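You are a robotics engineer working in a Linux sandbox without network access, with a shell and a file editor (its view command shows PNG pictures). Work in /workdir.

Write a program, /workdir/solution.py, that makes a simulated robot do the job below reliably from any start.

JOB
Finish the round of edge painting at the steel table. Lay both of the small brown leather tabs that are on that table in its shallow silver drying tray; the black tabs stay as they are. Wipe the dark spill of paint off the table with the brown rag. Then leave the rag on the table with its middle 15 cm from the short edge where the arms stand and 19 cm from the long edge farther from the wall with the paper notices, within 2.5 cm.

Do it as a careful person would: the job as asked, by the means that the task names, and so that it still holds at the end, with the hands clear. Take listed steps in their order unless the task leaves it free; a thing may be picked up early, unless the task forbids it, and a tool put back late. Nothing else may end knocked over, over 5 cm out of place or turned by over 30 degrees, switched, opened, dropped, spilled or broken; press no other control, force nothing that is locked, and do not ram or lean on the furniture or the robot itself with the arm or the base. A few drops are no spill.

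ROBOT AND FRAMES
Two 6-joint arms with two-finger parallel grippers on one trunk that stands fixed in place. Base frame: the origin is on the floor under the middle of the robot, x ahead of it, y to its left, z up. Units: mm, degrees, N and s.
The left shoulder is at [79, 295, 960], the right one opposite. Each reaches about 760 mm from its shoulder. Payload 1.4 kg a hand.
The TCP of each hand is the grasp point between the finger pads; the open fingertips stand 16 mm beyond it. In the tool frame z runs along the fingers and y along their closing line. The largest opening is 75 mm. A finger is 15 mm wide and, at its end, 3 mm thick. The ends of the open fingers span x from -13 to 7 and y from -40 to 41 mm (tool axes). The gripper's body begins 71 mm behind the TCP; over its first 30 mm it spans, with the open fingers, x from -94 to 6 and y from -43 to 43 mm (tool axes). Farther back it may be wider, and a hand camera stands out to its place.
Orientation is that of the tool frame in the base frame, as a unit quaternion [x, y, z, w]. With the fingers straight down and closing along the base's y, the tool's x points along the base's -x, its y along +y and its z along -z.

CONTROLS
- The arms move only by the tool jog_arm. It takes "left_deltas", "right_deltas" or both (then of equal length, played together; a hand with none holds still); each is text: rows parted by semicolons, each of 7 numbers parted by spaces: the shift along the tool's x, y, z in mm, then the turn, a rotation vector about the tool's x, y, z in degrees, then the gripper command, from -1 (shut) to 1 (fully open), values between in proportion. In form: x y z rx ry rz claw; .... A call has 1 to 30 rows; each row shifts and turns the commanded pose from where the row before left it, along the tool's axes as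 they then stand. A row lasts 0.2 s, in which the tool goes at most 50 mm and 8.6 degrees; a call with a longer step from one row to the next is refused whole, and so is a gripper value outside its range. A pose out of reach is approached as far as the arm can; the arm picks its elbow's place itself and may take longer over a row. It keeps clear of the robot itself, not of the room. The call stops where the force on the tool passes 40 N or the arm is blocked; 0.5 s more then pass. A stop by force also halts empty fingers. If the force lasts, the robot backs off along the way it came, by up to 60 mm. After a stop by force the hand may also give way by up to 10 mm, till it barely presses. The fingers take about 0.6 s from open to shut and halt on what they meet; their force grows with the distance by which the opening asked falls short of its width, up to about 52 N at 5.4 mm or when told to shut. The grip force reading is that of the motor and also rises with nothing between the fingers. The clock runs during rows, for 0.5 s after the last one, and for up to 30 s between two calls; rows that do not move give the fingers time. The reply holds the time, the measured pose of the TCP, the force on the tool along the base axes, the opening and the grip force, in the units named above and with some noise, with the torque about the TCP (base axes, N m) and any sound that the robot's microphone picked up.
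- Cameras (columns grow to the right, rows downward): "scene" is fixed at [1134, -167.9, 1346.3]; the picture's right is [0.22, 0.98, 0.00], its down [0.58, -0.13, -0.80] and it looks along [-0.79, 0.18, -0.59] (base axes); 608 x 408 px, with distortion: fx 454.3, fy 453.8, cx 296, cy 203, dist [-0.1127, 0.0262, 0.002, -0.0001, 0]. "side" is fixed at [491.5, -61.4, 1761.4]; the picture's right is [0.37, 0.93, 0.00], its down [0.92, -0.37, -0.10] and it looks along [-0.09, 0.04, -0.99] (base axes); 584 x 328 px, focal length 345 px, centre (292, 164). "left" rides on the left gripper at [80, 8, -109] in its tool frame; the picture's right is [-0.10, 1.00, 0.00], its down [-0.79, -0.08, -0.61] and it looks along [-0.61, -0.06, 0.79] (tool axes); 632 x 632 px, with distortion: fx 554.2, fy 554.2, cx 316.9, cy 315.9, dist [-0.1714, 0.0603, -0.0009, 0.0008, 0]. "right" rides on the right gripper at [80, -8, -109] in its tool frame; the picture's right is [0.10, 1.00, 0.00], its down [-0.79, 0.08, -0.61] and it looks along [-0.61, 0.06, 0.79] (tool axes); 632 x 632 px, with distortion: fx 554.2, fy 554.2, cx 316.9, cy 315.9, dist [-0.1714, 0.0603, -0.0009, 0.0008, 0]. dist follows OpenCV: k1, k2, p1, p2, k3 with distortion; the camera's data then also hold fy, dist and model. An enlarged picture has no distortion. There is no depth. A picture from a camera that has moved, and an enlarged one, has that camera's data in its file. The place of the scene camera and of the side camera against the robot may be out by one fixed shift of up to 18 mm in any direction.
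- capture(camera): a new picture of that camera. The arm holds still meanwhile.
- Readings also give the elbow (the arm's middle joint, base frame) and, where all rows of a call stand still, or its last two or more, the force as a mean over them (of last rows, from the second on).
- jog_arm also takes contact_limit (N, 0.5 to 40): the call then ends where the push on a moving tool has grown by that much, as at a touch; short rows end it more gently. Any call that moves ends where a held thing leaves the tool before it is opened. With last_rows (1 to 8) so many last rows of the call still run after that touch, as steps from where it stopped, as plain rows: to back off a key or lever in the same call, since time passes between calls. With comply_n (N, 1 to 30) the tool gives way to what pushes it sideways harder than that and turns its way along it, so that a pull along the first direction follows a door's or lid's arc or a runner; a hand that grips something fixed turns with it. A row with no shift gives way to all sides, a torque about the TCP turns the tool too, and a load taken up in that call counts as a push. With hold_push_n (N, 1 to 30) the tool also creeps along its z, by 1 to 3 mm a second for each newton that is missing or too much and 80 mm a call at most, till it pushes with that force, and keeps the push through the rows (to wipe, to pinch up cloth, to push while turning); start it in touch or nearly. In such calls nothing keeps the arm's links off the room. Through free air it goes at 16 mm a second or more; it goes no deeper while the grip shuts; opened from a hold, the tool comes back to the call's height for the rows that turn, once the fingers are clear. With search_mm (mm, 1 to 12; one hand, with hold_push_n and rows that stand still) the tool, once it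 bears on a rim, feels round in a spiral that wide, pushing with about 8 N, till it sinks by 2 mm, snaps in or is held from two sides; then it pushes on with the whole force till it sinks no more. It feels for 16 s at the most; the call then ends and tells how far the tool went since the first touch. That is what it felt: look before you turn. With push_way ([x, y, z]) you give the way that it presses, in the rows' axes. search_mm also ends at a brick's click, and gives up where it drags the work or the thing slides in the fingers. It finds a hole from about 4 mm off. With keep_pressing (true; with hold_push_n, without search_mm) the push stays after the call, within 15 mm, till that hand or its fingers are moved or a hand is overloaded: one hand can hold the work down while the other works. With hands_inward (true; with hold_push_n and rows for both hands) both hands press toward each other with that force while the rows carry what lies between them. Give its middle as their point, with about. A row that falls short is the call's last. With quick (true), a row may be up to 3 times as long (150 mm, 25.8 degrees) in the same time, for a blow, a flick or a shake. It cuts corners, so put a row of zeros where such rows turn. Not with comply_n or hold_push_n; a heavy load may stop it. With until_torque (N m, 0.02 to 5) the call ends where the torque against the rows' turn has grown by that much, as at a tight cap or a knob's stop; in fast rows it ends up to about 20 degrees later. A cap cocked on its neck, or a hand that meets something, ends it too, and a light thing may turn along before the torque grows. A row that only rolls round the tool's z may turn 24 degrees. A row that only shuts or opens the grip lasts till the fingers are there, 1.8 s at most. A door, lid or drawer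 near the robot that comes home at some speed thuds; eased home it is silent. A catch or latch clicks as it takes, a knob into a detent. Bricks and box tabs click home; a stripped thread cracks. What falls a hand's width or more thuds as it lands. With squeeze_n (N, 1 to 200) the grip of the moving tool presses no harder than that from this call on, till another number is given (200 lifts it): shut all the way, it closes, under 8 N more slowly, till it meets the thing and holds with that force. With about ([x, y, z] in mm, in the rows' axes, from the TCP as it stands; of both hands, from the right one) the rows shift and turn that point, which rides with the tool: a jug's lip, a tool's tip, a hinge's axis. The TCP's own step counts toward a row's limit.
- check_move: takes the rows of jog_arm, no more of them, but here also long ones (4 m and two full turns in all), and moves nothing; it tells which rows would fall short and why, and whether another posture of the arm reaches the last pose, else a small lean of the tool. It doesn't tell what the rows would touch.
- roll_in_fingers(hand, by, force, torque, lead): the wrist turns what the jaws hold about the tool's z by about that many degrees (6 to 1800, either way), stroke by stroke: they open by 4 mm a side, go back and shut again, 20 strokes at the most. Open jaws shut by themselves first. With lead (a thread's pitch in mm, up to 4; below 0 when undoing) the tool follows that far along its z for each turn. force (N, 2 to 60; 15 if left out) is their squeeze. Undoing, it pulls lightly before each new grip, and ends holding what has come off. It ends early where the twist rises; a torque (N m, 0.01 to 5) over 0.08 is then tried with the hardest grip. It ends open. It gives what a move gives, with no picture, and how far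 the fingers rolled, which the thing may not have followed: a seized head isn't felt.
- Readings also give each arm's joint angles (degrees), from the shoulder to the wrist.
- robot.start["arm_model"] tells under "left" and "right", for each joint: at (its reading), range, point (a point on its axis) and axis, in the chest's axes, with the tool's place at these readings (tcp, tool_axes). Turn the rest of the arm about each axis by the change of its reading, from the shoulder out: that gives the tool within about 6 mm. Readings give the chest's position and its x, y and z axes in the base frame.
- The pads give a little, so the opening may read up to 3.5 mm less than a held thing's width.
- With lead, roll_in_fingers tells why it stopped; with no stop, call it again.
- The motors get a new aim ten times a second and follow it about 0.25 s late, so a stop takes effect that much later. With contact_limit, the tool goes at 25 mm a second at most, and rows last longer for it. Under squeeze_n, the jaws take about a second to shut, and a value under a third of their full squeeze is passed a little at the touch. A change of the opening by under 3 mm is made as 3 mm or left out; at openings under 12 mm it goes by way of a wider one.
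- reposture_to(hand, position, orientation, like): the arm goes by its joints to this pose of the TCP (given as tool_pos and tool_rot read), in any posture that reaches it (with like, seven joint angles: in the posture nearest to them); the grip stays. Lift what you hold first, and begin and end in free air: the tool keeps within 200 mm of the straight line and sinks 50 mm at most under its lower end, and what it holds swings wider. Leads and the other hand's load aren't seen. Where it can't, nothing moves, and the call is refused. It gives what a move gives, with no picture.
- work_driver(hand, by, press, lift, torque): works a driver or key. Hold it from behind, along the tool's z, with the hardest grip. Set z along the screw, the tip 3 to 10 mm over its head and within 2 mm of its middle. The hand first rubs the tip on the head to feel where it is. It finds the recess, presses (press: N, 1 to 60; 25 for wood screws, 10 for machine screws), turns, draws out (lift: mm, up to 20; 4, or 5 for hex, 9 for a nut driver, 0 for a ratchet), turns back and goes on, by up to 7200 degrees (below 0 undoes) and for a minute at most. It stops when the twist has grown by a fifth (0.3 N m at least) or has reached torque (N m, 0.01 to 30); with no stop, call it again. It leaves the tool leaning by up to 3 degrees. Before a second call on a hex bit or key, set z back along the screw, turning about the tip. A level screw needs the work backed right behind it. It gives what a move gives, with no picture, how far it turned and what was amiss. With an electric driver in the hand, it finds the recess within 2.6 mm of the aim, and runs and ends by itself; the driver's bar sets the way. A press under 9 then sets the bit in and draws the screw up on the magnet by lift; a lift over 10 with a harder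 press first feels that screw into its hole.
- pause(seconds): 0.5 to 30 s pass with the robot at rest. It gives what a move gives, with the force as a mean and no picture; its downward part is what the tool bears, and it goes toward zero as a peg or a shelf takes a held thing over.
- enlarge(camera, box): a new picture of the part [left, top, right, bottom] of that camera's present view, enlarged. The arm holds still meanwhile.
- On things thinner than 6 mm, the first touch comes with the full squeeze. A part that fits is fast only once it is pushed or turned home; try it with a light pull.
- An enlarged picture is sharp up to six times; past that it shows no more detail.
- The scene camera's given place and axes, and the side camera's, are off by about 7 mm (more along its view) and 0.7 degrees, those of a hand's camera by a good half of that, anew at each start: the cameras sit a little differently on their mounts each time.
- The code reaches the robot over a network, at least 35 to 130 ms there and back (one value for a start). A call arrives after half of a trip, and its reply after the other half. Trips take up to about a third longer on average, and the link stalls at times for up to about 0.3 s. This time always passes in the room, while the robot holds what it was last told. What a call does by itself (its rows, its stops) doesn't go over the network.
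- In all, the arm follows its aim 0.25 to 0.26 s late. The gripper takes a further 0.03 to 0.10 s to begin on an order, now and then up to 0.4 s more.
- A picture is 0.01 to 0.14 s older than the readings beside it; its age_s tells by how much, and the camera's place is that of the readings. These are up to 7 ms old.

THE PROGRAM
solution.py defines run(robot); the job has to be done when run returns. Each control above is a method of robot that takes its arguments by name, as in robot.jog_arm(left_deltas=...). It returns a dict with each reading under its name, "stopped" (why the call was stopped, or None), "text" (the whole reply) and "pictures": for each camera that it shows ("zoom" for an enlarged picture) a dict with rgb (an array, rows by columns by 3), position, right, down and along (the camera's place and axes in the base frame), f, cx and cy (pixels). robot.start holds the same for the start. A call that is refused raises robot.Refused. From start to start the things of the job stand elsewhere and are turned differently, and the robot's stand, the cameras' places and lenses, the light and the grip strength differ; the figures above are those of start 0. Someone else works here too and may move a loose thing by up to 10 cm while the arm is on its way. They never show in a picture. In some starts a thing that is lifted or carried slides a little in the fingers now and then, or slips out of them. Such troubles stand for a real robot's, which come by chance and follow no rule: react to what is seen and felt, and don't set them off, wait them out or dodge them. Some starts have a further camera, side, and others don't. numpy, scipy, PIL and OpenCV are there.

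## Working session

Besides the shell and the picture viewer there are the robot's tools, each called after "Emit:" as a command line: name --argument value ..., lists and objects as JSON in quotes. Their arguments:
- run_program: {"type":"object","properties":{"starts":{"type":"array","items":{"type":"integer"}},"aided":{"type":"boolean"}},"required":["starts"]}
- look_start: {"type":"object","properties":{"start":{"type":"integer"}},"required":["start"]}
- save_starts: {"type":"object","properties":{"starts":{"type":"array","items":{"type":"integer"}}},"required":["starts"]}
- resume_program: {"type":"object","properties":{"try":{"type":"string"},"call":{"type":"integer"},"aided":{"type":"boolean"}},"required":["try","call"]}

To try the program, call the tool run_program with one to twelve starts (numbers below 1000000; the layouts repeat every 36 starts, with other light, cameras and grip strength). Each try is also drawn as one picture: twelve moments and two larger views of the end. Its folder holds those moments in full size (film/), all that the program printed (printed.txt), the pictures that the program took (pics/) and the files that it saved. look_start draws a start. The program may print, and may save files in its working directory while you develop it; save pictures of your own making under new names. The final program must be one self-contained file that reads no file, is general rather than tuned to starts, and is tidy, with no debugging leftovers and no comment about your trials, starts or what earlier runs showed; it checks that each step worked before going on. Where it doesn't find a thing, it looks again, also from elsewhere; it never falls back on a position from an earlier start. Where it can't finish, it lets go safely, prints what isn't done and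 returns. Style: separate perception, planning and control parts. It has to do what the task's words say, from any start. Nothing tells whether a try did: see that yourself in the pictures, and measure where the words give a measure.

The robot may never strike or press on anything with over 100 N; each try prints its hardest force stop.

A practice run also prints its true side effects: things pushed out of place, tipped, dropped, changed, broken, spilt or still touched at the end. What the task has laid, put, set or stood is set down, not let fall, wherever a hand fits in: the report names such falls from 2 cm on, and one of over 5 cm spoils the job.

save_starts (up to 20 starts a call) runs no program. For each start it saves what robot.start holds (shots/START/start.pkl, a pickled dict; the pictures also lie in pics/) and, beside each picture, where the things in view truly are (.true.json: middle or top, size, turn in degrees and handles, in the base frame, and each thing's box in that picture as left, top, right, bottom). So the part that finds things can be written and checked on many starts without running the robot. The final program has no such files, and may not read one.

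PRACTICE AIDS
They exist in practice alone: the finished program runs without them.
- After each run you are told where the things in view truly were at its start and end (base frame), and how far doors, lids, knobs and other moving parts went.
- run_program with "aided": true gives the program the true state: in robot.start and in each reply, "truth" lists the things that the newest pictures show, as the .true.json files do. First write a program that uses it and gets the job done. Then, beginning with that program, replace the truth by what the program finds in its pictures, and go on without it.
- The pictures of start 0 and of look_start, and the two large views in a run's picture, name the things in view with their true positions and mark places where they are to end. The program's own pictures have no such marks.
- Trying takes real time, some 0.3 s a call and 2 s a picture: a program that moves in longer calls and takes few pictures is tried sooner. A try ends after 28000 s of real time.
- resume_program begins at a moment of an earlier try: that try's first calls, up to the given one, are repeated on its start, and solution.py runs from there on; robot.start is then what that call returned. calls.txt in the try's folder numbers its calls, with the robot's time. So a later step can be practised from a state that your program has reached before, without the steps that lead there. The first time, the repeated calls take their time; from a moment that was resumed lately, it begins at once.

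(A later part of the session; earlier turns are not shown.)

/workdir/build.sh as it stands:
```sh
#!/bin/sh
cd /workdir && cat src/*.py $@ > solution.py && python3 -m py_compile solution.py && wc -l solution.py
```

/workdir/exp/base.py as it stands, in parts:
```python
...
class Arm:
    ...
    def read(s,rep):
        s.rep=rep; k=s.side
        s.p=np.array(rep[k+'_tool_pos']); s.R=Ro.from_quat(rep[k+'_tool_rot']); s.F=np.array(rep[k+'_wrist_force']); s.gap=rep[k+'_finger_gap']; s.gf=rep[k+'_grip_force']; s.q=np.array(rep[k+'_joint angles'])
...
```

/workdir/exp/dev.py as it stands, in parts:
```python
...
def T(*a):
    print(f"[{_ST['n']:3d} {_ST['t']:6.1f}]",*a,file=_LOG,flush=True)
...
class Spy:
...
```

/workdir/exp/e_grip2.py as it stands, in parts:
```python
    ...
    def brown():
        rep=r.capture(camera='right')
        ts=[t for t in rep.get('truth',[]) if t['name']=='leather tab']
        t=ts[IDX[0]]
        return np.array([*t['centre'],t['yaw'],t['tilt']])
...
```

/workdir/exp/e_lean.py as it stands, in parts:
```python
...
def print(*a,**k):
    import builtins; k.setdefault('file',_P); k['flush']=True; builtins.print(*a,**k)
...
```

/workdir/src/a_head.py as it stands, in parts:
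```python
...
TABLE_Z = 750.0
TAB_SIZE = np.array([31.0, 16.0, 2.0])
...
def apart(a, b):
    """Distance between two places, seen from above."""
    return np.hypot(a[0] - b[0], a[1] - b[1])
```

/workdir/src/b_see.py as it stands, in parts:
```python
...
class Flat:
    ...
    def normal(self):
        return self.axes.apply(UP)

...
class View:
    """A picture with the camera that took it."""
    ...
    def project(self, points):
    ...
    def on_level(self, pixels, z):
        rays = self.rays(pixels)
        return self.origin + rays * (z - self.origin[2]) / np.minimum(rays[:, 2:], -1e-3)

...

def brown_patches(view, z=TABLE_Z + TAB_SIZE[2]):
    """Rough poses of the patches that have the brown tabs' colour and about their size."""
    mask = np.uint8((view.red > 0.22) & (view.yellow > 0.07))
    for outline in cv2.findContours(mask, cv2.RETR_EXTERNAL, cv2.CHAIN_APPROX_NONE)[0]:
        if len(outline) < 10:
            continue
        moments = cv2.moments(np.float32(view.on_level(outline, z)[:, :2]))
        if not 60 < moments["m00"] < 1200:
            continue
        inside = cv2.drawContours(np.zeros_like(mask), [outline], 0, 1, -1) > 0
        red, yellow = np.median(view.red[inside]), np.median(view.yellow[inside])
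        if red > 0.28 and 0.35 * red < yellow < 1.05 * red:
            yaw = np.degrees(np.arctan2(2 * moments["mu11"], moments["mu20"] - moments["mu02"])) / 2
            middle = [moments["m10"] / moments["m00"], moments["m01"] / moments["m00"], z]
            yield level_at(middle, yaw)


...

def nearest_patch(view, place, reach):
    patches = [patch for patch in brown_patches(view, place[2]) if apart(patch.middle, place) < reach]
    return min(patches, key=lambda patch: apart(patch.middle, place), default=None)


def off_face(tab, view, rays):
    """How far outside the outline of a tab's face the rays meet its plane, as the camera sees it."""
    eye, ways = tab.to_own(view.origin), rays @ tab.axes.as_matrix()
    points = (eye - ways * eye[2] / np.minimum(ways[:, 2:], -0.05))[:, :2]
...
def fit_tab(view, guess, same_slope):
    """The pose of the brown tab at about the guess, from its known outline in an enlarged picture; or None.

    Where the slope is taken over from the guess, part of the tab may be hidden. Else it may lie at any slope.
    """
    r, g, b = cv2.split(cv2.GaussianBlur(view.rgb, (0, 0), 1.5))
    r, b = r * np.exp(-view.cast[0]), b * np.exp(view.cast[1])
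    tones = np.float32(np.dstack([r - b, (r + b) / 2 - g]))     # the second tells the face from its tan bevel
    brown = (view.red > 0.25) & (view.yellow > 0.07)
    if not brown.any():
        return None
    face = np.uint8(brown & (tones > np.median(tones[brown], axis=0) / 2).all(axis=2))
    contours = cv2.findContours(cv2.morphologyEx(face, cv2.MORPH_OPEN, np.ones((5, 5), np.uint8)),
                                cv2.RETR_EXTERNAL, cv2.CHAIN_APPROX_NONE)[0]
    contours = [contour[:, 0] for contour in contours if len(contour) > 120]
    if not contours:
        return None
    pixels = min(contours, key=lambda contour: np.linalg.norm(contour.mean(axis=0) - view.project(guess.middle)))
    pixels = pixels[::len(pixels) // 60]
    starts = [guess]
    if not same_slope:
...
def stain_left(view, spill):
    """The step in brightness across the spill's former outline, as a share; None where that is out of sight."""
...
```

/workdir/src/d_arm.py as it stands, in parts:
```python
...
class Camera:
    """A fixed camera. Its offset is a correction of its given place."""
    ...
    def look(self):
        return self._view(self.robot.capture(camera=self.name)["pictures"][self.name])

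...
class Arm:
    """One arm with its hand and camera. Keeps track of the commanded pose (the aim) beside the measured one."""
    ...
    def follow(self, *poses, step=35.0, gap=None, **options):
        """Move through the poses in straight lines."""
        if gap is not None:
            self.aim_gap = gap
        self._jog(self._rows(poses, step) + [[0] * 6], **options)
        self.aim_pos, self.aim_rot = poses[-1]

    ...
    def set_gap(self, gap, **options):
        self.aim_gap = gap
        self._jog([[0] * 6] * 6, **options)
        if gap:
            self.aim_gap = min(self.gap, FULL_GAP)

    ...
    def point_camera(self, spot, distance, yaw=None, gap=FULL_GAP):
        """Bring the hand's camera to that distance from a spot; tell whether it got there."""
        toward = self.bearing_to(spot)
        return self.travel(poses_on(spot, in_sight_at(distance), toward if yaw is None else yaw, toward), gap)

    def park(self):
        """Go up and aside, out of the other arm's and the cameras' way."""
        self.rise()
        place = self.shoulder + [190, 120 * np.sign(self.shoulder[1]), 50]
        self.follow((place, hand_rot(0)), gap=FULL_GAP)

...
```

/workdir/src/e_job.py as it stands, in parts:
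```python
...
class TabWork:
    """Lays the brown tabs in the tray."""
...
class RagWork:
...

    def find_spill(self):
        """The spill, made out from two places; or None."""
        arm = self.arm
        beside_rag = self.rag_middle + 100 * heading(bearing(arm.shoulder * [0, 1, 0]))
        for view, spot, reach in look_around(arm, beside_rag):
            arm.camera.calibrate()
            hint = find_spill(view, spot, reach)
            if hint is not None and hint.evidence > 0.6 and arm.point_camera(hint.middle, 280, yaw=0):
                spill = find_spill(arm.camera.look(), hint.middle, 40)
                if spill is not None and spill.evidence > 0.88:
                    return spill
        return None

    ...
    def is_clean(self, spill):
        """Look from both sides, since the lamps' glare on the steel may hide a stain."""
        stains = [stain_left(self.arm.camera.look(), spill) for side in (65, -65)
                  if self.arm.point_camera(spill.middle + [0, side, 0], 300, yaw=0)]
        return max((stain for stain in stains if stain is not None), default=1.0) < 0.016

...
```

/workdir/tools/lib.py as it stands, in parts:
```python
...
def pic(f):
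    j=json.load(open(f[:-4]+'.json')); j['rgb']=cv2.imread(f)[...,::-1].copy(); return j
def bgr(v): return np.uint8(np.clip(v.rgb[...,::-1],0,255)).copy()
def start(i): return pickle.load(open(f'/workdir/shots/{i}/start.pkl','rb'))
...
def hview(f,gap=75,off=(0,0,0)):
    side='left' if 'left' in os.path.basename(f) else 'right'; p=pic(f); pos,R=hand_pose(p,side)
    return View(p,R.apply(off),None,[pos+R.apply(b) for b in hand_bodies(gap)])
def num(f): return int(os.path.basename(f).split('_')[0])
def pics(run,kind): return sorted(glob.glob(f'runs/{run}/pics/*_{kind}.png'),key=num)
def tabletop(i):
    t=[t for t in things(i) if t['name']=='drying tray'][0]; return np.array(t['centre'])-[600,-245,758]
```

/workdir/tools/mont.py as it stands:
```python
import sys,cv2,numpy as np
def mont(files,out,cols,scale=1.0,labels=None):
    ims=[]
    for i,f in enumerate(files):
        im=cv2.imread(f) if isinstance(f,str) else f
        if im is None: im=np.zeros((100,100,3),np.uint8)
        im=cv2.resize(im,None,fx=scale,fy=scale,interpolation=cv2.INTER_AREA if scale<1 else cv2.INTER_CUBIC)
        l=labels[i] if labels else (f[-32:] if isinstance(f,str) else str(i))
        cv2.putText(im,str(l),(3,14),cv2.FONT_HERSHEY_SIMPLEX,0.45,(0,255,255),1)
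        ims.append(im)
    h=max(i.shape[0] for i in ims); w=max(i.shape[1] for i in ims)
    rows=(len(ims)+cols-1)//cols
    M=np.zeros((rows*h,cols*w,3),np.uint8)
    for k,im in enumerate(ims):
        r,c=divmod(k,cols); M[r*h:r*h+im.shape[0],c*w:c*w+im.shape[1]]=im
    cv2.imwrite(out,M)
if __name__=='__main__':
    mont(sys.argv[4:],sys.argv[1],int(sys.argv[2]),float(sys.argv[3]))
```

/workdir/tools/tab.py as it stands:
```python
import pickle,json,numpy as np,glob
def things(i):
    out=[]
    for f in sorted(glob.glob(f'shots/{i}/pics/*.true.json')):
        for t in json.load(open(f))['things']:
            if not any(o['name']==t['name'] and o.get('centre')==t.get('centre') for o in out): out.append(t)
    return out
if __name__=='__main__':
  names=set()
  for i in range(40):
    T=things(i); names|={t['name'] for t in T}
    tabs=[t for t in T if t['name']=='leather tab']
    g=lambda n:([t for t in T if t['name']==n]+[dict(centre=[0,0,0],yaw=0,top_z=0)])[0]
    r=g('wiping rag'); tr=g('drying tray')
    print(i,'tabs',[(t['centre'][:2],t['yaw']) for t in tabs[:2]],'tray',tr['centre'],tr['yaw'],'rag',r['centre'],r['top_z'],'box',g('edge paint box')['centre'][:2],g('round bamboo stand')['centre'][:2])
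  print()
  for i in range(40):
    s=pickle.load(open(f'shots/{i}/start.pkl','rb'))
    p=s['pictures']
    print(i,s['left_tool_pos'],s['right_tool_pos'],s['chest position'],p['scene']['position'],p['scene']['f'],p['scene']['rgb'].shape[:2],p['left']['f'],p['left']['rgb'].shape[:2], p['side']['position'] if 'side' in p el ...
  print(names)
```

View /workdir/view/a.png

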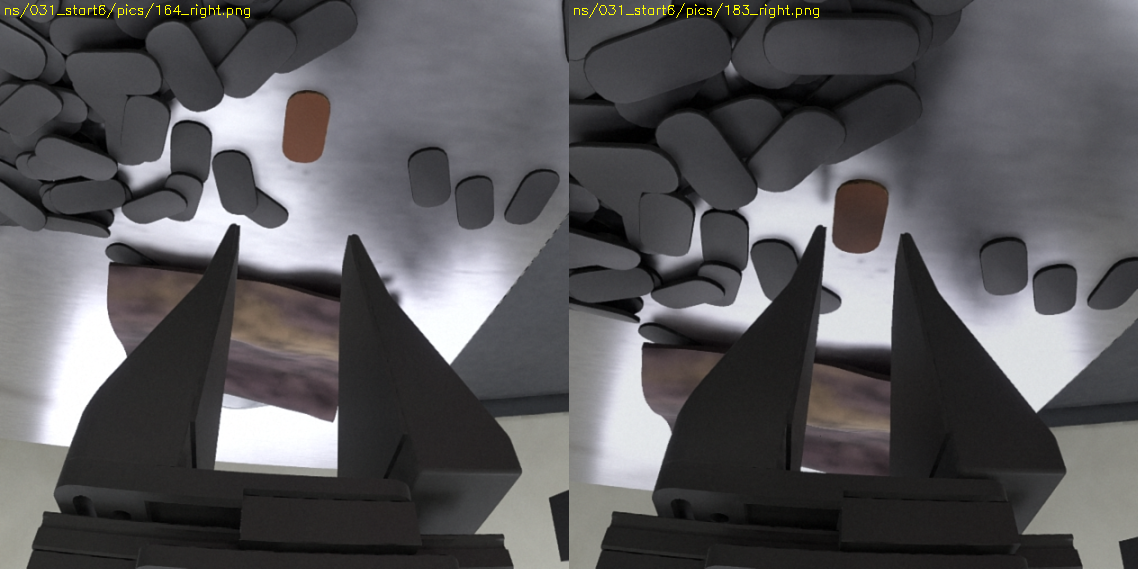

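```bash
cd /workdir; cp src/b_see.py /tmp/b_old.py; python3 - <<'E'
p='/workdir/src/b_see.py'
s=open(p).read()
s=s.replace('''def brown_patches(view, z=TABLE_Z + TAB_SIZE[2]):''','''def brown_patches(view, z=TABLE_Z + TAB_SIZE[2], least_red=0.28):''')
s=s.replace("mask = np.uint8((view.red > 0.22) & (view.yellow > 0.07))","mask = np.uint8((view.red > 0.8 * least_red) & (view.yellow > 0.25 * least_red))")
s=s.replace("if red > 0.28 and 0.35 * red < yellow < 1.05 * red:","if red > least_red and 0.35 * red < yellow < 1.05 * red:")
s=s.replace('''def nearest_patch(view, place, reach):
    patches = [patch for patch in brown_patches(view, place[2]) if apart(patch.middle, place) < reach]
    return min(patches, key=lambda patch: apart(patch.middle, place), default=None)
''','''def nearest_patch(view, place, reach):
    """The brown patch within reach of a place, or else one that a sheen makes paler; or None."""
    for least_red in (0.28, 0.17):
        patches = [patch for patch in brown_patches(view, place[2], least_red) if apart(patch.middle, place) < reach]
        if patches:
            return min(patches, key=lambda patch: apart(patch.middle, place))
    return None
''')
s=s.replace('''    brown = (view.red > 0.25) & (view.yellow > 0.07)
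    if not brown.any():
        return None
    face = np.uint8(brown & (tones > np.median(tones[brown], axis=0) / 2).all(axis=2))
''','''    brown = (view.red > 0.14) & (view.yellow > 0.04)
    core = brown & (np.linalg.norm(np.indices(brown.shape).T - view.project(guess.middle)[::-1], axis=2).T < 60)
    if not core.any():
        return None
    face = np.uint8(brown & (tones > np.median(tones[core], axis=0) / 2).all(axis=2))
''')
open(p,'w').write(s)
E
cat > tools/t_fit.py <<'E'
exec(open('tools/lib.py').read())
old={}; exec(open('src/a_head.py').read()+open('/tmp/b_old.py').read(),old)
from multiprocessing import Pool
jobs=[]
for r in sorted(glob.glob('runs/027_*')+glob.glob('runs/029_*')+glob.glob('runs/03[01]_*')):
    for z in pics(r[5:],'zoom'):
        par=[f for f in(f'{r}/pics/{num(z)-1:03d}_{s}.png' for s in('left','right')) if os.path.exists(f)]
        if par: jobs.append((par[0],z))
def one(a):
    v=View(pic(a[0])); z=View(pic(a[1]),cast=v.cast); c=z.on_level(z.size/2,755)[0]
    p=nearest_patch(v,c,20)
    if p is None: return a[1],'nopatch'
    n,o=fit_tab(z,p,False),old['fit_tab'](z,p,False)
    if n is None or o is None: return a[1],f'new {n is not None} old {o is not None}'
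    d=np.linalg.norm(n.middle-o.middle); an=np.degrees(np.arccos(min(1,n.normal@o.normal)))
    return a[1],'same' if d<1 and an<2 else f'diff {d:.1f} {an:.1f}'
jobs=jobs[::2]
with Pool(2) as p: res=p.map(one,jobs)
print(len(res),sum(r[1]=='same' for r in res)); [print(r) for r in res if r[1]!='same']
E
time python3 tools/t_fit.py
```

```text
275 234
('runs/027_start12/pics/226_zoom.png', 'new False old False')
('runs/027_start12/pics/235_zoom.png', 'new False old False')
('runs/027_start12/pics/243_zoom.png', 'new False old False')
('runs/027_start12/pics/349_zoom.png', 'new False old False')
('runs/027_start12/pics/357_zoom.png', 'new False old False')
('runs/027_start12/pics/366_zoom.png', 'new False old False')
('runs/027_start12/pics/469_zoom.png', 'new False old False')
('runs/027_start12/pics/477_zoom.png', 'new False old False')
('runs/027_start5/pics/401_zoom.png', 'new False old False')
('runs/027_start5/pics/413_zoom.png', 'new False old False')
('runs/027_start5/pics/422_zoom.png', 'new False old False')
('runs/027_start5/pics/471_zoom.png', 'new False old False')
('runs/027_start5/pics/479_zoom.png', 'new False old False')
('runs/027_start5/pics/500_zoom.png', 'new False old False')
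('runs/027_start5/pics/511_zoom.png', 'new False old False')
('runs/027_start5/pics/519_zoom.png', 'new False old False')
('runs/027_start5/pics/532_zoom.png', 'new False old False')
('runs/027_start5/pics/545_zoom.png', 'new False old False')
('runs/027_start5/pics/553_zoom.png', 'new False old False')
('runs/027_start5/pics/573_zoom.png', 'new False old False')
('runs/027_start5/pics/631_zoom.png', 'new False old False')
('runs/027_start5/pics/639_zoom.png', 'new False old False')
('runs/027_start5/pics/650_zoom.png', 'new False old False')
('runs/027_start5/pics/662_zoom.png', 'new False old False')
('runs/027_start5/pics/670_zoom.png', 'new False old False')
('runs/027_start5/pics/682_zoom.png', 'new False old False')
('runs/027_start5/pics/695_zoom.png', 'new False old False')
('runs/027_start5/pics/704_zoom.png', 'new False old False')
('runs/027_start5/pics/723_zoom.png', 'new False old False')
('runs/027_start5/pics/781_zoom.png', 'new False old False')
('runs/027_start5/pics/789_zoom.png', 'new False old False')
('runs/027_start5/pics/809_zoom.png', 'new False old False')
('runs/027_start5/pics/821_zoom.png', 'new False old False')
('runs/027_start5/pics/829_zoom.png', 'new False old False')
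('runs/027_start5/pics/841_zoom.png', 'new False old False')
('runs/027_start5/pics/854_zoom.png', 'new False old False')
('runs/027_start5/pics/862_zoom.png', 'new False old False')
('runs/027_start5/pics/882_zoom.png', 'new False old False')
('runs/027_start7/pics/240_zoom.png', 'new False old False')
('runs/027_start7/pics/584_zoom.png', 'new False old False')
('runs/027_start7/pics/624_zoom.png', 'new False old False')
real	1m11.397s
user	2m15.184s
sys	0m3.850s
```

```bash
cd /workdir; python3 tools/mont.py view/a.png 4 0.5 runs/027_start12/pics/226_zoom.png runs/027_start5/pics/401_zoom.png runs/027_start5/pics/413_zoom.png runs/027_start5/pics/471_zoom.png runs/027_start5/pics/400_right.png runs/027_start7/pics/240_zoom.png runs/027_start7/pics/584_zoom.png runs/027_start7/pics/624_zoom.png; cat exp/e_lean.py
```

```text
_P=open('res.txt','w')
def print(*a,**k):
    import builtins; k.setdefault('file',_P); k['flush']=True; builtins.print(*a,**k)
SQ=((0,0),(0,-18),(0,18),(0,30),(90,0),(90,18),(90,-12))
def run(robot):
    r=Spy(robot)
    arm=Arm(r,'left'); right=Arm(r,'right'); right.park()
    w=TabWork(arm,[Camera(r,'scene')])
    T0=robot.start['truth']
    tray=[t for t in T0 if t['name']=='drying tray'][0]; off=np.array(tray['centre'])*[1,1,0]-[600,-245,0]
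    w.tray=level_at(tray['centre'])
    home=np.array([460,off[1]+340,750])
    arm.travel([(home+[0,0,80],hand_rot(0,10))],45); arm.camera.calibrate()
    w.likely_place=off+[422,-15,750]
    view,tab=w.find_loose_tab()
    def truth(cam='left'):
        rep=r.capture(camera=cam)
        ts=[t for t in rep.get('truth',[]) if t['name']=='leather tab' and np.linalg.norm(np.array(t['centre'])-tab1)>4]
        t=ts[0]
        return np.array([*t['centre'],t['yaw'],t['tilt']])
    tab1=np.array(T0[0]['centre'])
    rng=np.random.default_rng(int(abs(robot.start['right_tool_pos'][0])*10))
    order=[(0,6)]+[SQ[k] for _ in range(3) for k in rng.permutation(len(SQ))]
    for n,(kind,lean) in enumerate(order):
      try:
        yaw=min((kind,kind+180),key=lambda y:abs((bearing(tab.axes.apply(heading(y)))-arm.bearing_to(tab.middle)+180)%360-180))
        W=31.0 if kind else 16.0; p=Pinch(yaw,np.zeros(2),W+6,W,0,lean)
        if not arm.can_follow(p.pose(tab,85),p.pose(tab,0)): print('unreach',kind,lean); continue
        w.choose_pinch=lambda v,t:p
        print(f"kind {kind:2d} lean {lean:3d}",end=' ')
        w.pick_up(view,tab)
        b=truth(); print(f"gap {arm.gap} dz {b[2]-arm.tip[2]:.0f} tilt {b[4]:.0f}",end=' ')
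        rot=hand_rot(rng.uniform(-30,30),max(lean,0)*rng.integers(2)+6)
        if n==0: arm.follow((off+[400,0,830],arm.aim_rot),(off+[400,220,830],rot),(home+[0,0,56],rot))
        else: arm.follow((home+[100,-30,56],hand_rot(rng.choice([-50,50]),10)),(home+[0,0,56],rot))
        c=truth(); print('held',arm.gap,'tilt',c[4],end=' ')
        arm.set_down(); print('down',arm.gap)
        tab=level_at([*arm.tip[:2],754],bearing(arm.rot.apply([-1,0,0]))-yaw)
        arm.shift(UP*55,step=12)
        view,tab=w.see_again(tab,False)
      except Trouble as e:
        at=arm.tip; g=arm.gap
        try:
            arm.let_go(); c=truth('scene'); print('TROUBLE',str(e)[-60:][:45],g,at-home,'flew',c[:3]-at,f"dist {apart(c,at):.0f}",c[4])
            if c[2]<740 or not arm.point_camera(c[:3],225): print('gone'); break
            view,tab=w.see_tab(level_at(c[:3],c[3]),30)
            if tab is None: print('gone'); break
        except Trouble as e: print(e); break
    arm.rise()
```

View /workdir/view/a.png

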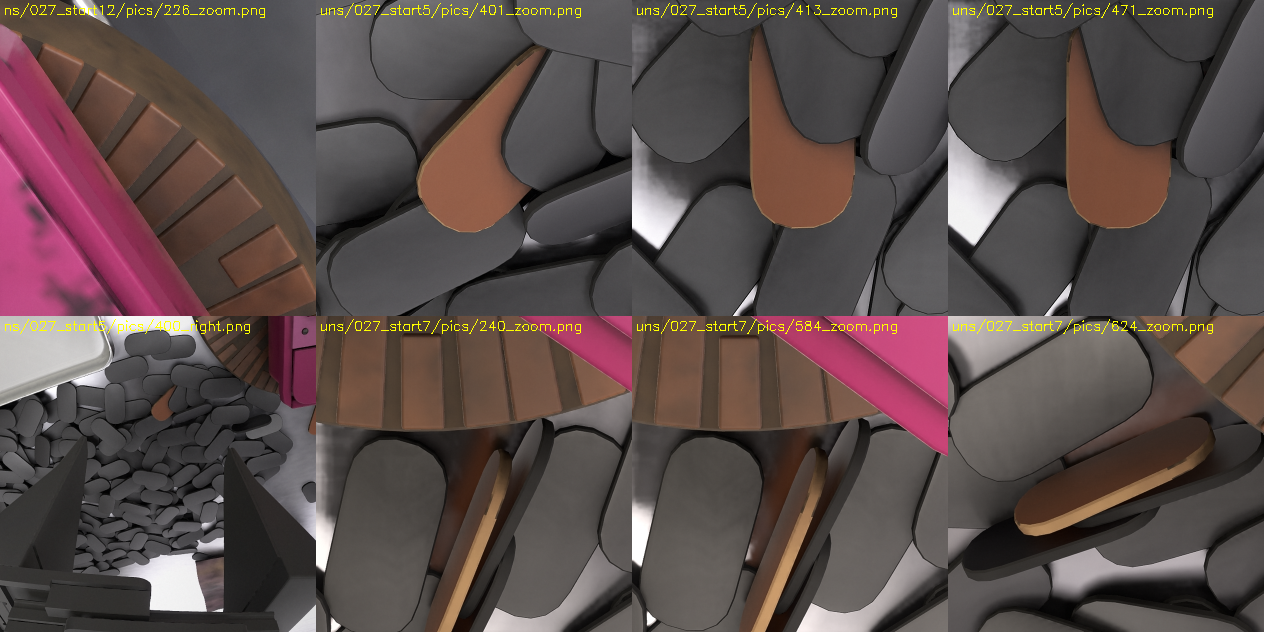

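```bash
cd /workdir; cat > tools/moved.py <<'E'
exec(open('tools/lib.py').read())
import re
for pre in sys.argv[1:]:
  for r in sorted(glob.glob(f'runs/{pre}_*')):
    n=int(r.split('start')[1])%36; T=things(n); L=open(r+'/trace.txt').read()
    tabs=[np.array(T[0]['centre']),np.array([t for t in T[1:] if t['name']=='leather tab'][0]['centre'])]
    rag=np.array([t for t in T if t['name']=='wiping rag'][0]['centre']); tray=np.array([t for t in T if t['name']=='drying tray'][0]['centre'])
    V=lambda pat:[np.array(m.split(),float) for m in re.findall(pat,L)]
    picks=V(r'reach_round tip \[([^\]]*)\]'); rags=V(r'take_rag tip \[([^\]]*)\]'); trays=V(r'find_tray -> Flat\(\[([^\]]*)\]')
    gaps=re.findall(r'pick_up tip .*? gap (\S+) lean (\d+)',L); ends=re.findall(r'carry_over tip .*? gap (\S+) lean (\d+)',L)
    print(r[5:],'tabs',[int(min(apart(p,t) for t in tabs)) for p in picks],'rag',int(apart(rags[0],rag)) if rags else None,len(rags),'tray',int(apart(trays[-1],tray)),' '.join(f'{g}/{l}' for g,l in gaps),'->',' '.join(f'{g}/{l}' for g,l in ends),'stops',L.count('STOP'))
E
python3 tools/moved.py 027 030 031 | cut -c1-200
```

```text
027_start0 tabs [] rag 13 2 tray 16 15.1/1 14.8/7 -> 15.1/7 14.8/19 stops 1
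027_start1 tabs [] rag 17 2 tray 3 15.4/1 15.4/7 -> 15.4/6 15.4/19 stops 0
027_start10 tabs [] rag 22 2 tray 9 14.8/1 30.6/17 15.1/3 -> 0.0/25 0.0/21 15.1/25 stops 2
027_start12 tabs [] rag 11 2 tray 29 15.1/1 15.1/7 -> 15.1/13 15.1/18 stops 0
027_start5 tabs [] rag 7 2 tray 11 14.9/2 0.6/8 15.1/4 -> 0.0/5 0.6/7 0.0/5 stops 3
027_start7 tabs [] rag 34 2 tray 3 15.2/5 14.9/5 -> 0.0/13 14.9/13 stops 2
030_start10 tabs [7, 8] rag 27 2 tray 3 1.8/0 14.4/24 -> 1.8/19 14.4/25 stops 0
030_start12 tabs [2, 5] rag 14 2 tray 8 14.3/1 14.3/7 -> 14.3/19 14.3/31 stops 0
030_start14 tabs [6, 236, 233, 5, 288, 288, 291, 296, 298, 303, 306, 300, 300, 306] rag 2 2 tray 535 14.4/1 14.4/2 30.0/3 30.0/13 30.0/11 30.0/17 30.0/17 30.0/17 30.0/17 30.0/18 30.0/18 30.0/17 30.0/2
030_start15 tabs [10, 7] rag 5 2 tray 11 14.2/1 30.1/0 -> 14.2/1 30.1/13 stops 0
030_start5 tabs [21, 16] rag 8 2 tray 14 1.9/1 14.3/7 -> 1.9/6 14.3/18 stops 0
030_start7 tabs [1, 9] rag 39 2 tray 6 14.0/5 14.0/5 -> 14.0/13 14.0/19 stops 0
031_start14 tabs [7, 4] rag 0 2 tray 8 14.4/1 30.0/13 -> 14.4/1 30.0/12 stops 0
031_start17 tabs [6, 8] rag 11 2 tray 12 14.4/1 14.4/7 -> 14.4/0 14.4/13 stops 0
031_start19 tabs [10, 15] rag 8 2 tray 7 29.4/7 1.7/6 -> 29.4/18 1.7/37 stops 0
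031_start20 tabs [7, 5] rag 24 2 tray 15 14.2/1 30.0/13 -> 14.2/25 30.0/36 stops 0
031_start21 tabs [4, 8] rag 8 2 tray 11 14.2/1 1.8/7 -> 14.2/12 1.8/25 stops 0
031_start4 tabs [13, 9] rag 18 2 tray 5 14.3/1 30.2/1 -> 14.3/1 30.2/13 stops 0
031_start6 tabs [5, 7] rag 7 2 tray 6 14.3/7 29.9/17 -> 14.3/25 29.9/37 stops 0
031_start9 tabs [6, 6] rag 12 2 tray 1 14.2/7 14.2/11 -> 14.2/13 14.2/31 stops 0
```

```bash
cd /workdir; for r in runs/027_* runs/030_* runs/031_*; do echo -n "$(basename $r): "; grep -h "find_spill" $r/trace.txt | awk '{printf "%s ", $NF}'; grep -h "stain_left" $r/trace.txt | awk '{printf "%.4f ", $NF}'; grep -h shift_to_place $r/trace.txt | tail -1 | cut -d'>' -f2; done; ls runs/031_start14/pics | grep left.png | tr '\n' ' '; grep -A12 "find_spill" runs/031_start14/trace.txt | cut -c1-140 | head -20
```

```text
027_start0: 1.00) 1.00) 0.0031 0.0079  [-2.   1.5  0. ]
027_start1: 0.90) 0.93) 0.0060 0.0082  [ 4.5 -8.5  0. ]
027_start10: 1.00) 0.71) 1.00) 1.00) 0.0048 0.0071  [ 1.5 -5.5  0. ]
027_start12: 0.99) 0.78) 1.00) 0.78) None 1.00) 0.97) 0.0018 0.0079  [ 2.5 -1.   0. ]
027_start5: 1.00) 0.98) 0.0044 0.0078  [ 2.2 -1.8  0. ]
027_start7: 1.00) 0.91) 0.0053 0.0072  [ 4.5 -4.8  0. ]
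030_start10: 1.00) 1.00) 0.0036 0.0082  [-3. -7.  0.]
030_start12: 1.00) 0.80) 0.96) 0.99) 0.0025 0.0071  [-4.5 -1.5  0. ]
030_start14: 0.91) 0.99) 0.0010 0.0054  [-1.  -0.5  0. ]
030_start15: 1.00) 0.98) 0.0040 0.0074  [0.5 6.5 0. ]
030_start5: 0.76) 1.00) 0.0030 0.0082  [-0.8 -3.2  0. ]
030_start7: 1.00) 0.91) 0.0038 0.0097  [ 7.  -2.5  0. ]
031_start14: 1.00) 0.88) 0.0013 0.0079  [4. 1. 0.]
031_start17: 1.00) 0.99) 0.0034 0.0066  [ 2.  -3.3  0. ]
031_start19: 1.00) 0.98) 0.0053 0.0081  [ 1.5 -0.3  0. ]
031_start20: 1.00) 0.97) 0.0033 0.0073  [-6.  -3.5  0. ]
031_start21: 1.00) 1.00) 0.0033 0.0092  [ 1.5 -0.5  0. ]
031_start4: 1.00) 0.94) 0.0042 0.0056  [-0.7  2.8  0. ]
031_start6: 1.00) 0.94) 0.0050 0.0125  [4.  0.5 0. ]
031_start9: 1.00) 0.99) 0.0048 0.0091  [ 2.2 -1.   0. ]
000_left.png 210_left.png 211_left.png 214_left.png 217_left.png 220_left.png 273_left.png 276_left.png 279_left.png 285_left.png 288_left.png 313_left.png [186  178.2] find_spill -> Spill([382.7 257.8 750. ] ev 1.00)
[188  180.1] travel True left tip [363.  255.4 889.5] lag [ 0.8 -2.3  4.1] gap 74.9 lean 1
[189  180.1] find_spill -> Spill([385.8 256.8 750. ] ev 0.88)
[191  182.3] travel True left tip [315.6 133.7 962.1] lag [-0.1  0.7 -0.4] gap 74.9 lean 0
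[192  182.3] find_rag -> Rag([381.  149.6 762. ] 18688 False)
[194  184.6] travel True left tip [383.2 147.9 812.3] lag [ 2.1 -1.6  5.3] gap 60.0 lean 1
[195  184.6] find_rag -> Rag([391.2 144.7 762. ] 13180 False)
[205  197.0] sink_to True left tip [382.9 147.8 758. ] lag [ 2.2 -2.2 16. ] gap 60.0 lean 1
[206  198.8] set_gap None left tip [382.7 147.6 757.2] lag [ 2.  -2.4 15.2] gap 60.0 lean 1
[207  201.6] set_gap None left tip [385.8 142.9 757.4] lag [ 5.  -6.7 15.4] gap 11.8 lean 2
[208  203.4] set_gap None left tip [385.8 142.9 757.4] lag [ 5.  -6.7 15.4] gap 11.8 lean 2
[208  203.4] take_rag tip [385.8 142.9 757.4] lag [ 5.  -6.7 15.4] gap 11.8 lean 2 rag [381.  149.6 762. ]
[210  206.7] drag_to tip [402.7 296.8 756.4] lag [ 16.4 -19.4  14.3] gap 11.8 lean 5 rag [385.8 316.8 762. ]
[212  209.3] drag_to tip [398.  205.4 757.6] lag [11.9  7.8 15.6] gap 11.8 lean 3 rag [385.8 196.8 762. ]
[214  212.0] drag_to tip [392.3 298.2 756.3] lag [ 19.8 -18.1  14.2] gap 11.8 lean 5 rag [371.8 316.8 762. ]
```

```bash
cd /workdir; python3 - <<'E'
exec(open('tools/lib.py').read())
ims=[]
for r in('030_start12','027_start10','031_start14'):
    n=int(r.split('start')[1]); c=np.array([446,247,750.])+tabletop(n)
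    for f in pics(r,'left')[1:4]:
        v=hview(f); s=find_spill(v,c,45)
        if s is None or s.evidence>0.89: continue
        im=bgr(v); im2=im.copy(); cv2.polylines(im2,[np.int32(v.project(s.outline))],True,(0,0,255),1)
        x,y=np.int32(v.project(s.middle)); y=max(y,130)
        ims.append(np.vstack([i[y-130:y+130,x-160:x+160] for i in(im,im2)])); print(f,s.evidence)
cv2.imwrite('view/a.png',np.hstack(ims))
E
```

```text
Traceback (most recent call last):
  File "<stdin>", line 11, in <module>
ValueError: need at least one array to concatenate
```

View /workdir/view/a.png

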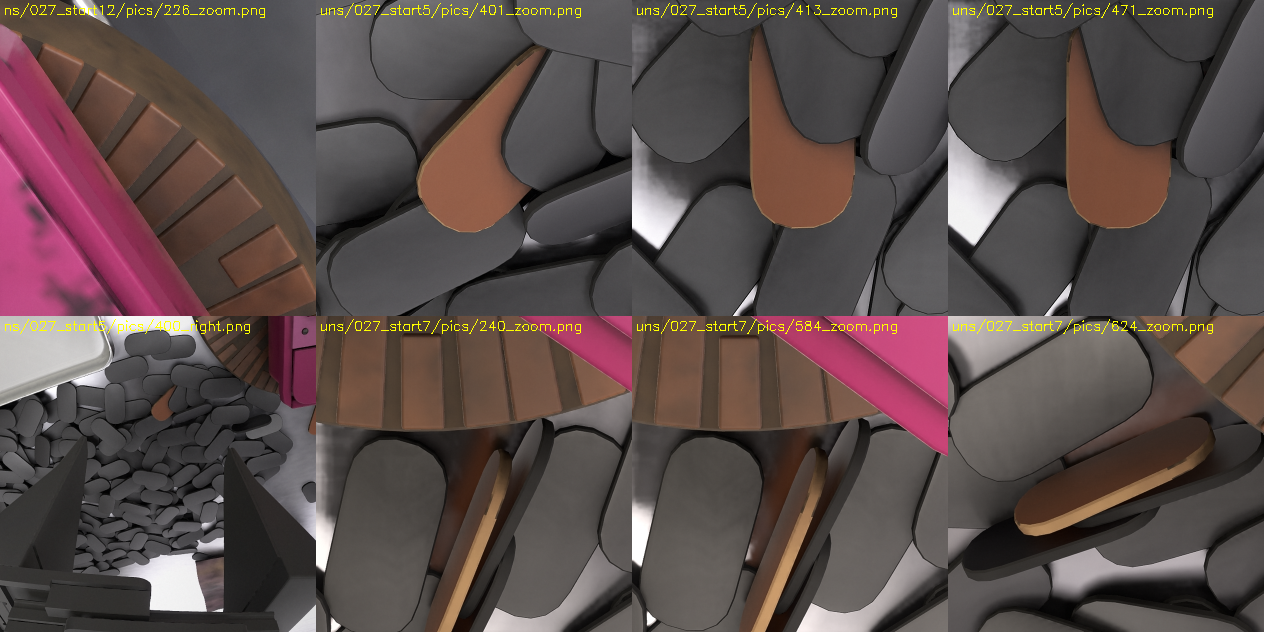

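```bash
cd /workdir; python3 - <<'E'
exec(open('tools/lib.py').read())
ims=[]; rng=np.random.default_rng(0)
for r in('030_start12','027_start10','031_start14'):
    n=int(r.split('start')[1]); c=np.array([446,247,750.])+tabletop(n)
    for f in pics(r,'left')[1:5]:
        v=hview(f); ss=[find_spill(v,c+rng.normal(0,5,3)*[1,1,0],45) for _ in range(6)]
        print(f,[None if s is None else round(float(s.evidence),2) for s in ss])
        ss=[s for s in ss if s is not None]
        if not ss: continue
        s=min(ss,key=lambda s:s.evidence)
        im=bgr(v); im2=im.copy(); cv2.polylines(im2,[np.int32(v.project(s.outline))],True,(0,0,255),1)
        x,y=np.int32(v.project(s.middle)); y=max(y,110); x=np.clip(x,110,520)
        if s.evidence<0.97: ims.append(np.vstack([i[y-110:y+110,x-110:x+110] for i in(im,im2)]))
cv2.imwrite('view/a.png',np.hstack(ims))
E
```

```text
runs/030_start12/pics/219_left.png [1.0, 1.0, 1.0, 1.0, 1.0, 1.0]
runs/030_start12/pics/220_left.png [1.0, 1.0, 1.0, 1.0, 1.0, 1.0]
runs/030_start12/pics/223_left.png [1.0, 0.8, 0.8, 1.0, 0.79, 0.79]
runs/030_start12/pics/227_left.png [0.93, 0.94, 0.94, 0.94, 0.94, 0.95]
runs/027_start10/pics/280_left.png [1.0, 1.0, 1.0, 1.0, 1.0, 1.0]
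runs/027_start10/pics/281_left.png [1.0, 1.0, 1.0, 1.0, 1.0, 1.0]
runs/027_start10/pics/284_left.png [0.68, 0.99, 0.98, 0.99, 0.99, 0.98]
runs/027_start10/pics/288_left.png [1.0, 1.0, 1.0, 1.0, 1.0, 1.0]
runs/031_start14/pics/210_left.png [1.0, 1.0, 1.0, 1.0, 1.0, 1.0]
runs/031_start14/pics/211_left.png [1.0, 1.0, 1.0, 1.0, 1.0, 1.0]
runs/031_start14/pics/214_left.png [0.92, 0.92, 0.92, 0.95, 0.92, 0.92]
runs/031_start14/pics/217_left.png [0.95, 0.95, 0.94, 0.95, 0.94, 0.95]
```

View /workdir/view/a.png

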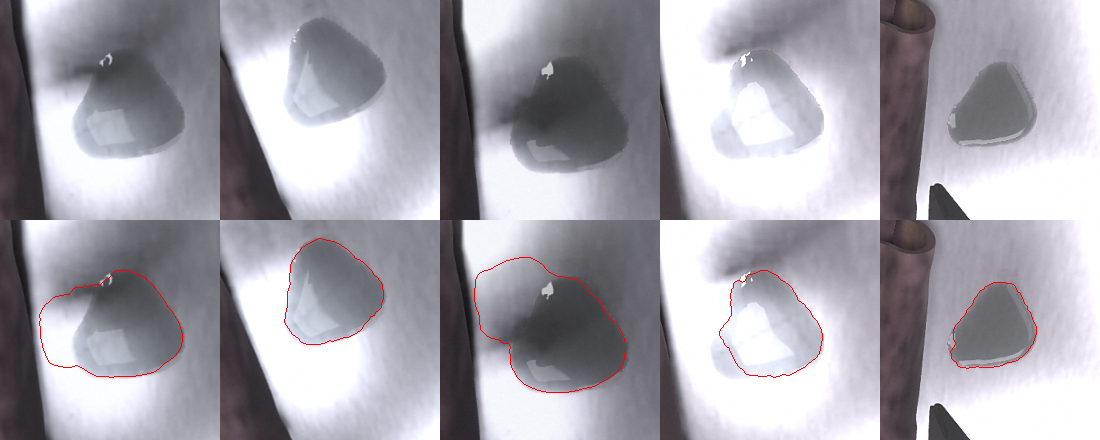

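```bash
cd /workdir; python3 - <<'E'
p='src/e_job.py'
s=open(p).read()
a=s.index("            if hint is not None and hint.evidence > 0.6"); b=s.index("        return None\n\n    def take_rag")
s=s[:a]+'''            if hint is None or hint.evidence < 0.6:
                continue
            for view in self.views_of(hint.middle):
                spill = find_spill(view, hint.middle, 40)
                if spill is not None and spill.evidence > 0.88:
                    return spill
'''+s[b:]
s=s.replace('''    def find_spill(self):
''','''    def views_of(self, place):
        """Views of a place from both sides, since the lamps' glare on the steel may hide paint."""
        for side in (65, -65):
            if self.arm.point_camera(place + [0, side, 0], 300, yaw=0):
                yield self.arm.camera.look()

    def find_spill(self):
''')
a=s.index('        """Look from both sides, since the lamps'); b=s.index("        return max((stain for stain")
s=s[:a]+"        stains = [stain_left(view, spill) for view in self.views_of(spill.middle)]\n"+s[b:]
open(p,'w').write(s)
E
python3 - <<'E'
exec(open('/workdir/tools/lib.py').read())
os.chdir('/workdir')
import inspect
print(open('src/e_job.py').read().split('class RagWork')[1][:1900])
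T=things(0); print(len(T)); print(T[0]); print(sorted(set(t['name'] for t in T)))
E
```

```text
:
    """Wipes up the spill, and leaves the rag at its place."""
    PUSH = 8.0      # N
    TRAIL = 6.0     # how far the dragged rag stays behind the aim

    def __init__(self, arm, fixed_cameras):
        self.arm, self.fixed_cameras = arm, fixed_cameras
        self.rag_middle = WORK_AREA

    def find_rag(self):
        for view, spot, reach in look_around(self.arm, self.rag_middle, self.fixed_cameras):
            rag = find_rag(view, spot, reach)
            if rag is not None:
                self.rag_middle = rag.middle
                return
        raise Trouble("the rag was not found")

    def views_of(self, place):
        """Views of a place from both sides, since the lamps' glare on the steel may hide paint."""
        for side in (65, -65):
            if self.arm.point_camera(place + [0, side, 0], 300, yaw=0):
                yield self.arm.camera.look()

    def find_spill(self):
        """The spill, made out from two places; or None."""
        arm = self.arm
        beside_rag = self.rag_middle + 100 * heading(bearing(arm.shoulder * [0, 1, 0]))
        for view, spot, reach in look_around(arm, beside_rag):
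            arm.camera.calibrate()
            hint = find_spill(view, spot, reach)
            if hint is None or hint.evidence < 0.6:
                continue
            for view in self.views_of(hint.middle):
                spill = find_spill(view, hint.middle, 40)
                if spill is not None and spill.evidence > 0.88:
                    return spill
        return None

    def take_rag(self):
        """Pinch the rag at its middle, and bear on it."""
        arm = self.arm
        for _ in range(3):
            expected = self.rag_middle
            if not arm.point_camera(expected - [15, 0, 0], 350, yaw=0):
                raise Trouble("the rag is out of reach")
            rag = find_rag(arm.camera.look(), expected, 150)
  
16
{'name': 'leather tab', 'centre': [392.0, -85.0, 751.0], 'size': [31.0, 16.0, 2.0], 'yaw': -90.0, 'tilt': 0, 'foot_top_z': [750.0, 752.0]}
['drying tray', 'edge paint box', 'leather tab', 'pink box roller', 'pink paint box flap', 'round bamboo stand', 'wiping rag']
```

```bash
cd /workdir; cat > exp/e_drop.py <<'E'
DROPS=1
def run(robot):
    r=Spy(robot)
    left,right=Arm(r,'left'),Arm(r,'right')
    w=TabWork(right,[Camera(r,n) for n in('scene','side')])
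    left.park()
    rng=np.random.default_rng(int(abs(robot.start['right_tool_pos'][0])*10)+SEED)
    carry=right.carry; st={'n':0}
    def dropping(*poses,**o):
        if len(poses)>3 and st['n']<DROPS:
            st['n']+=1; k=int(len(poses)*rng.uniform(0.2,0.8)); T('DROP at',poses[k][0])
            right.follow(*poses[:k]); right.follow(poses[k],gap=right.gap+8); right.set_gap(0); return False
        return carry(*poses,**o)
    right.carry=dropping
    try: w.run(); print('tabs done')
    except Trouble as e: print('FAILED',e)
    right.park(); print('t',_ST['t'],'calls',_ST['n'])
SEED=0
E
./build.sh exp/dev.py exp/e_drop.py
```

```text
1311 solution.py
```

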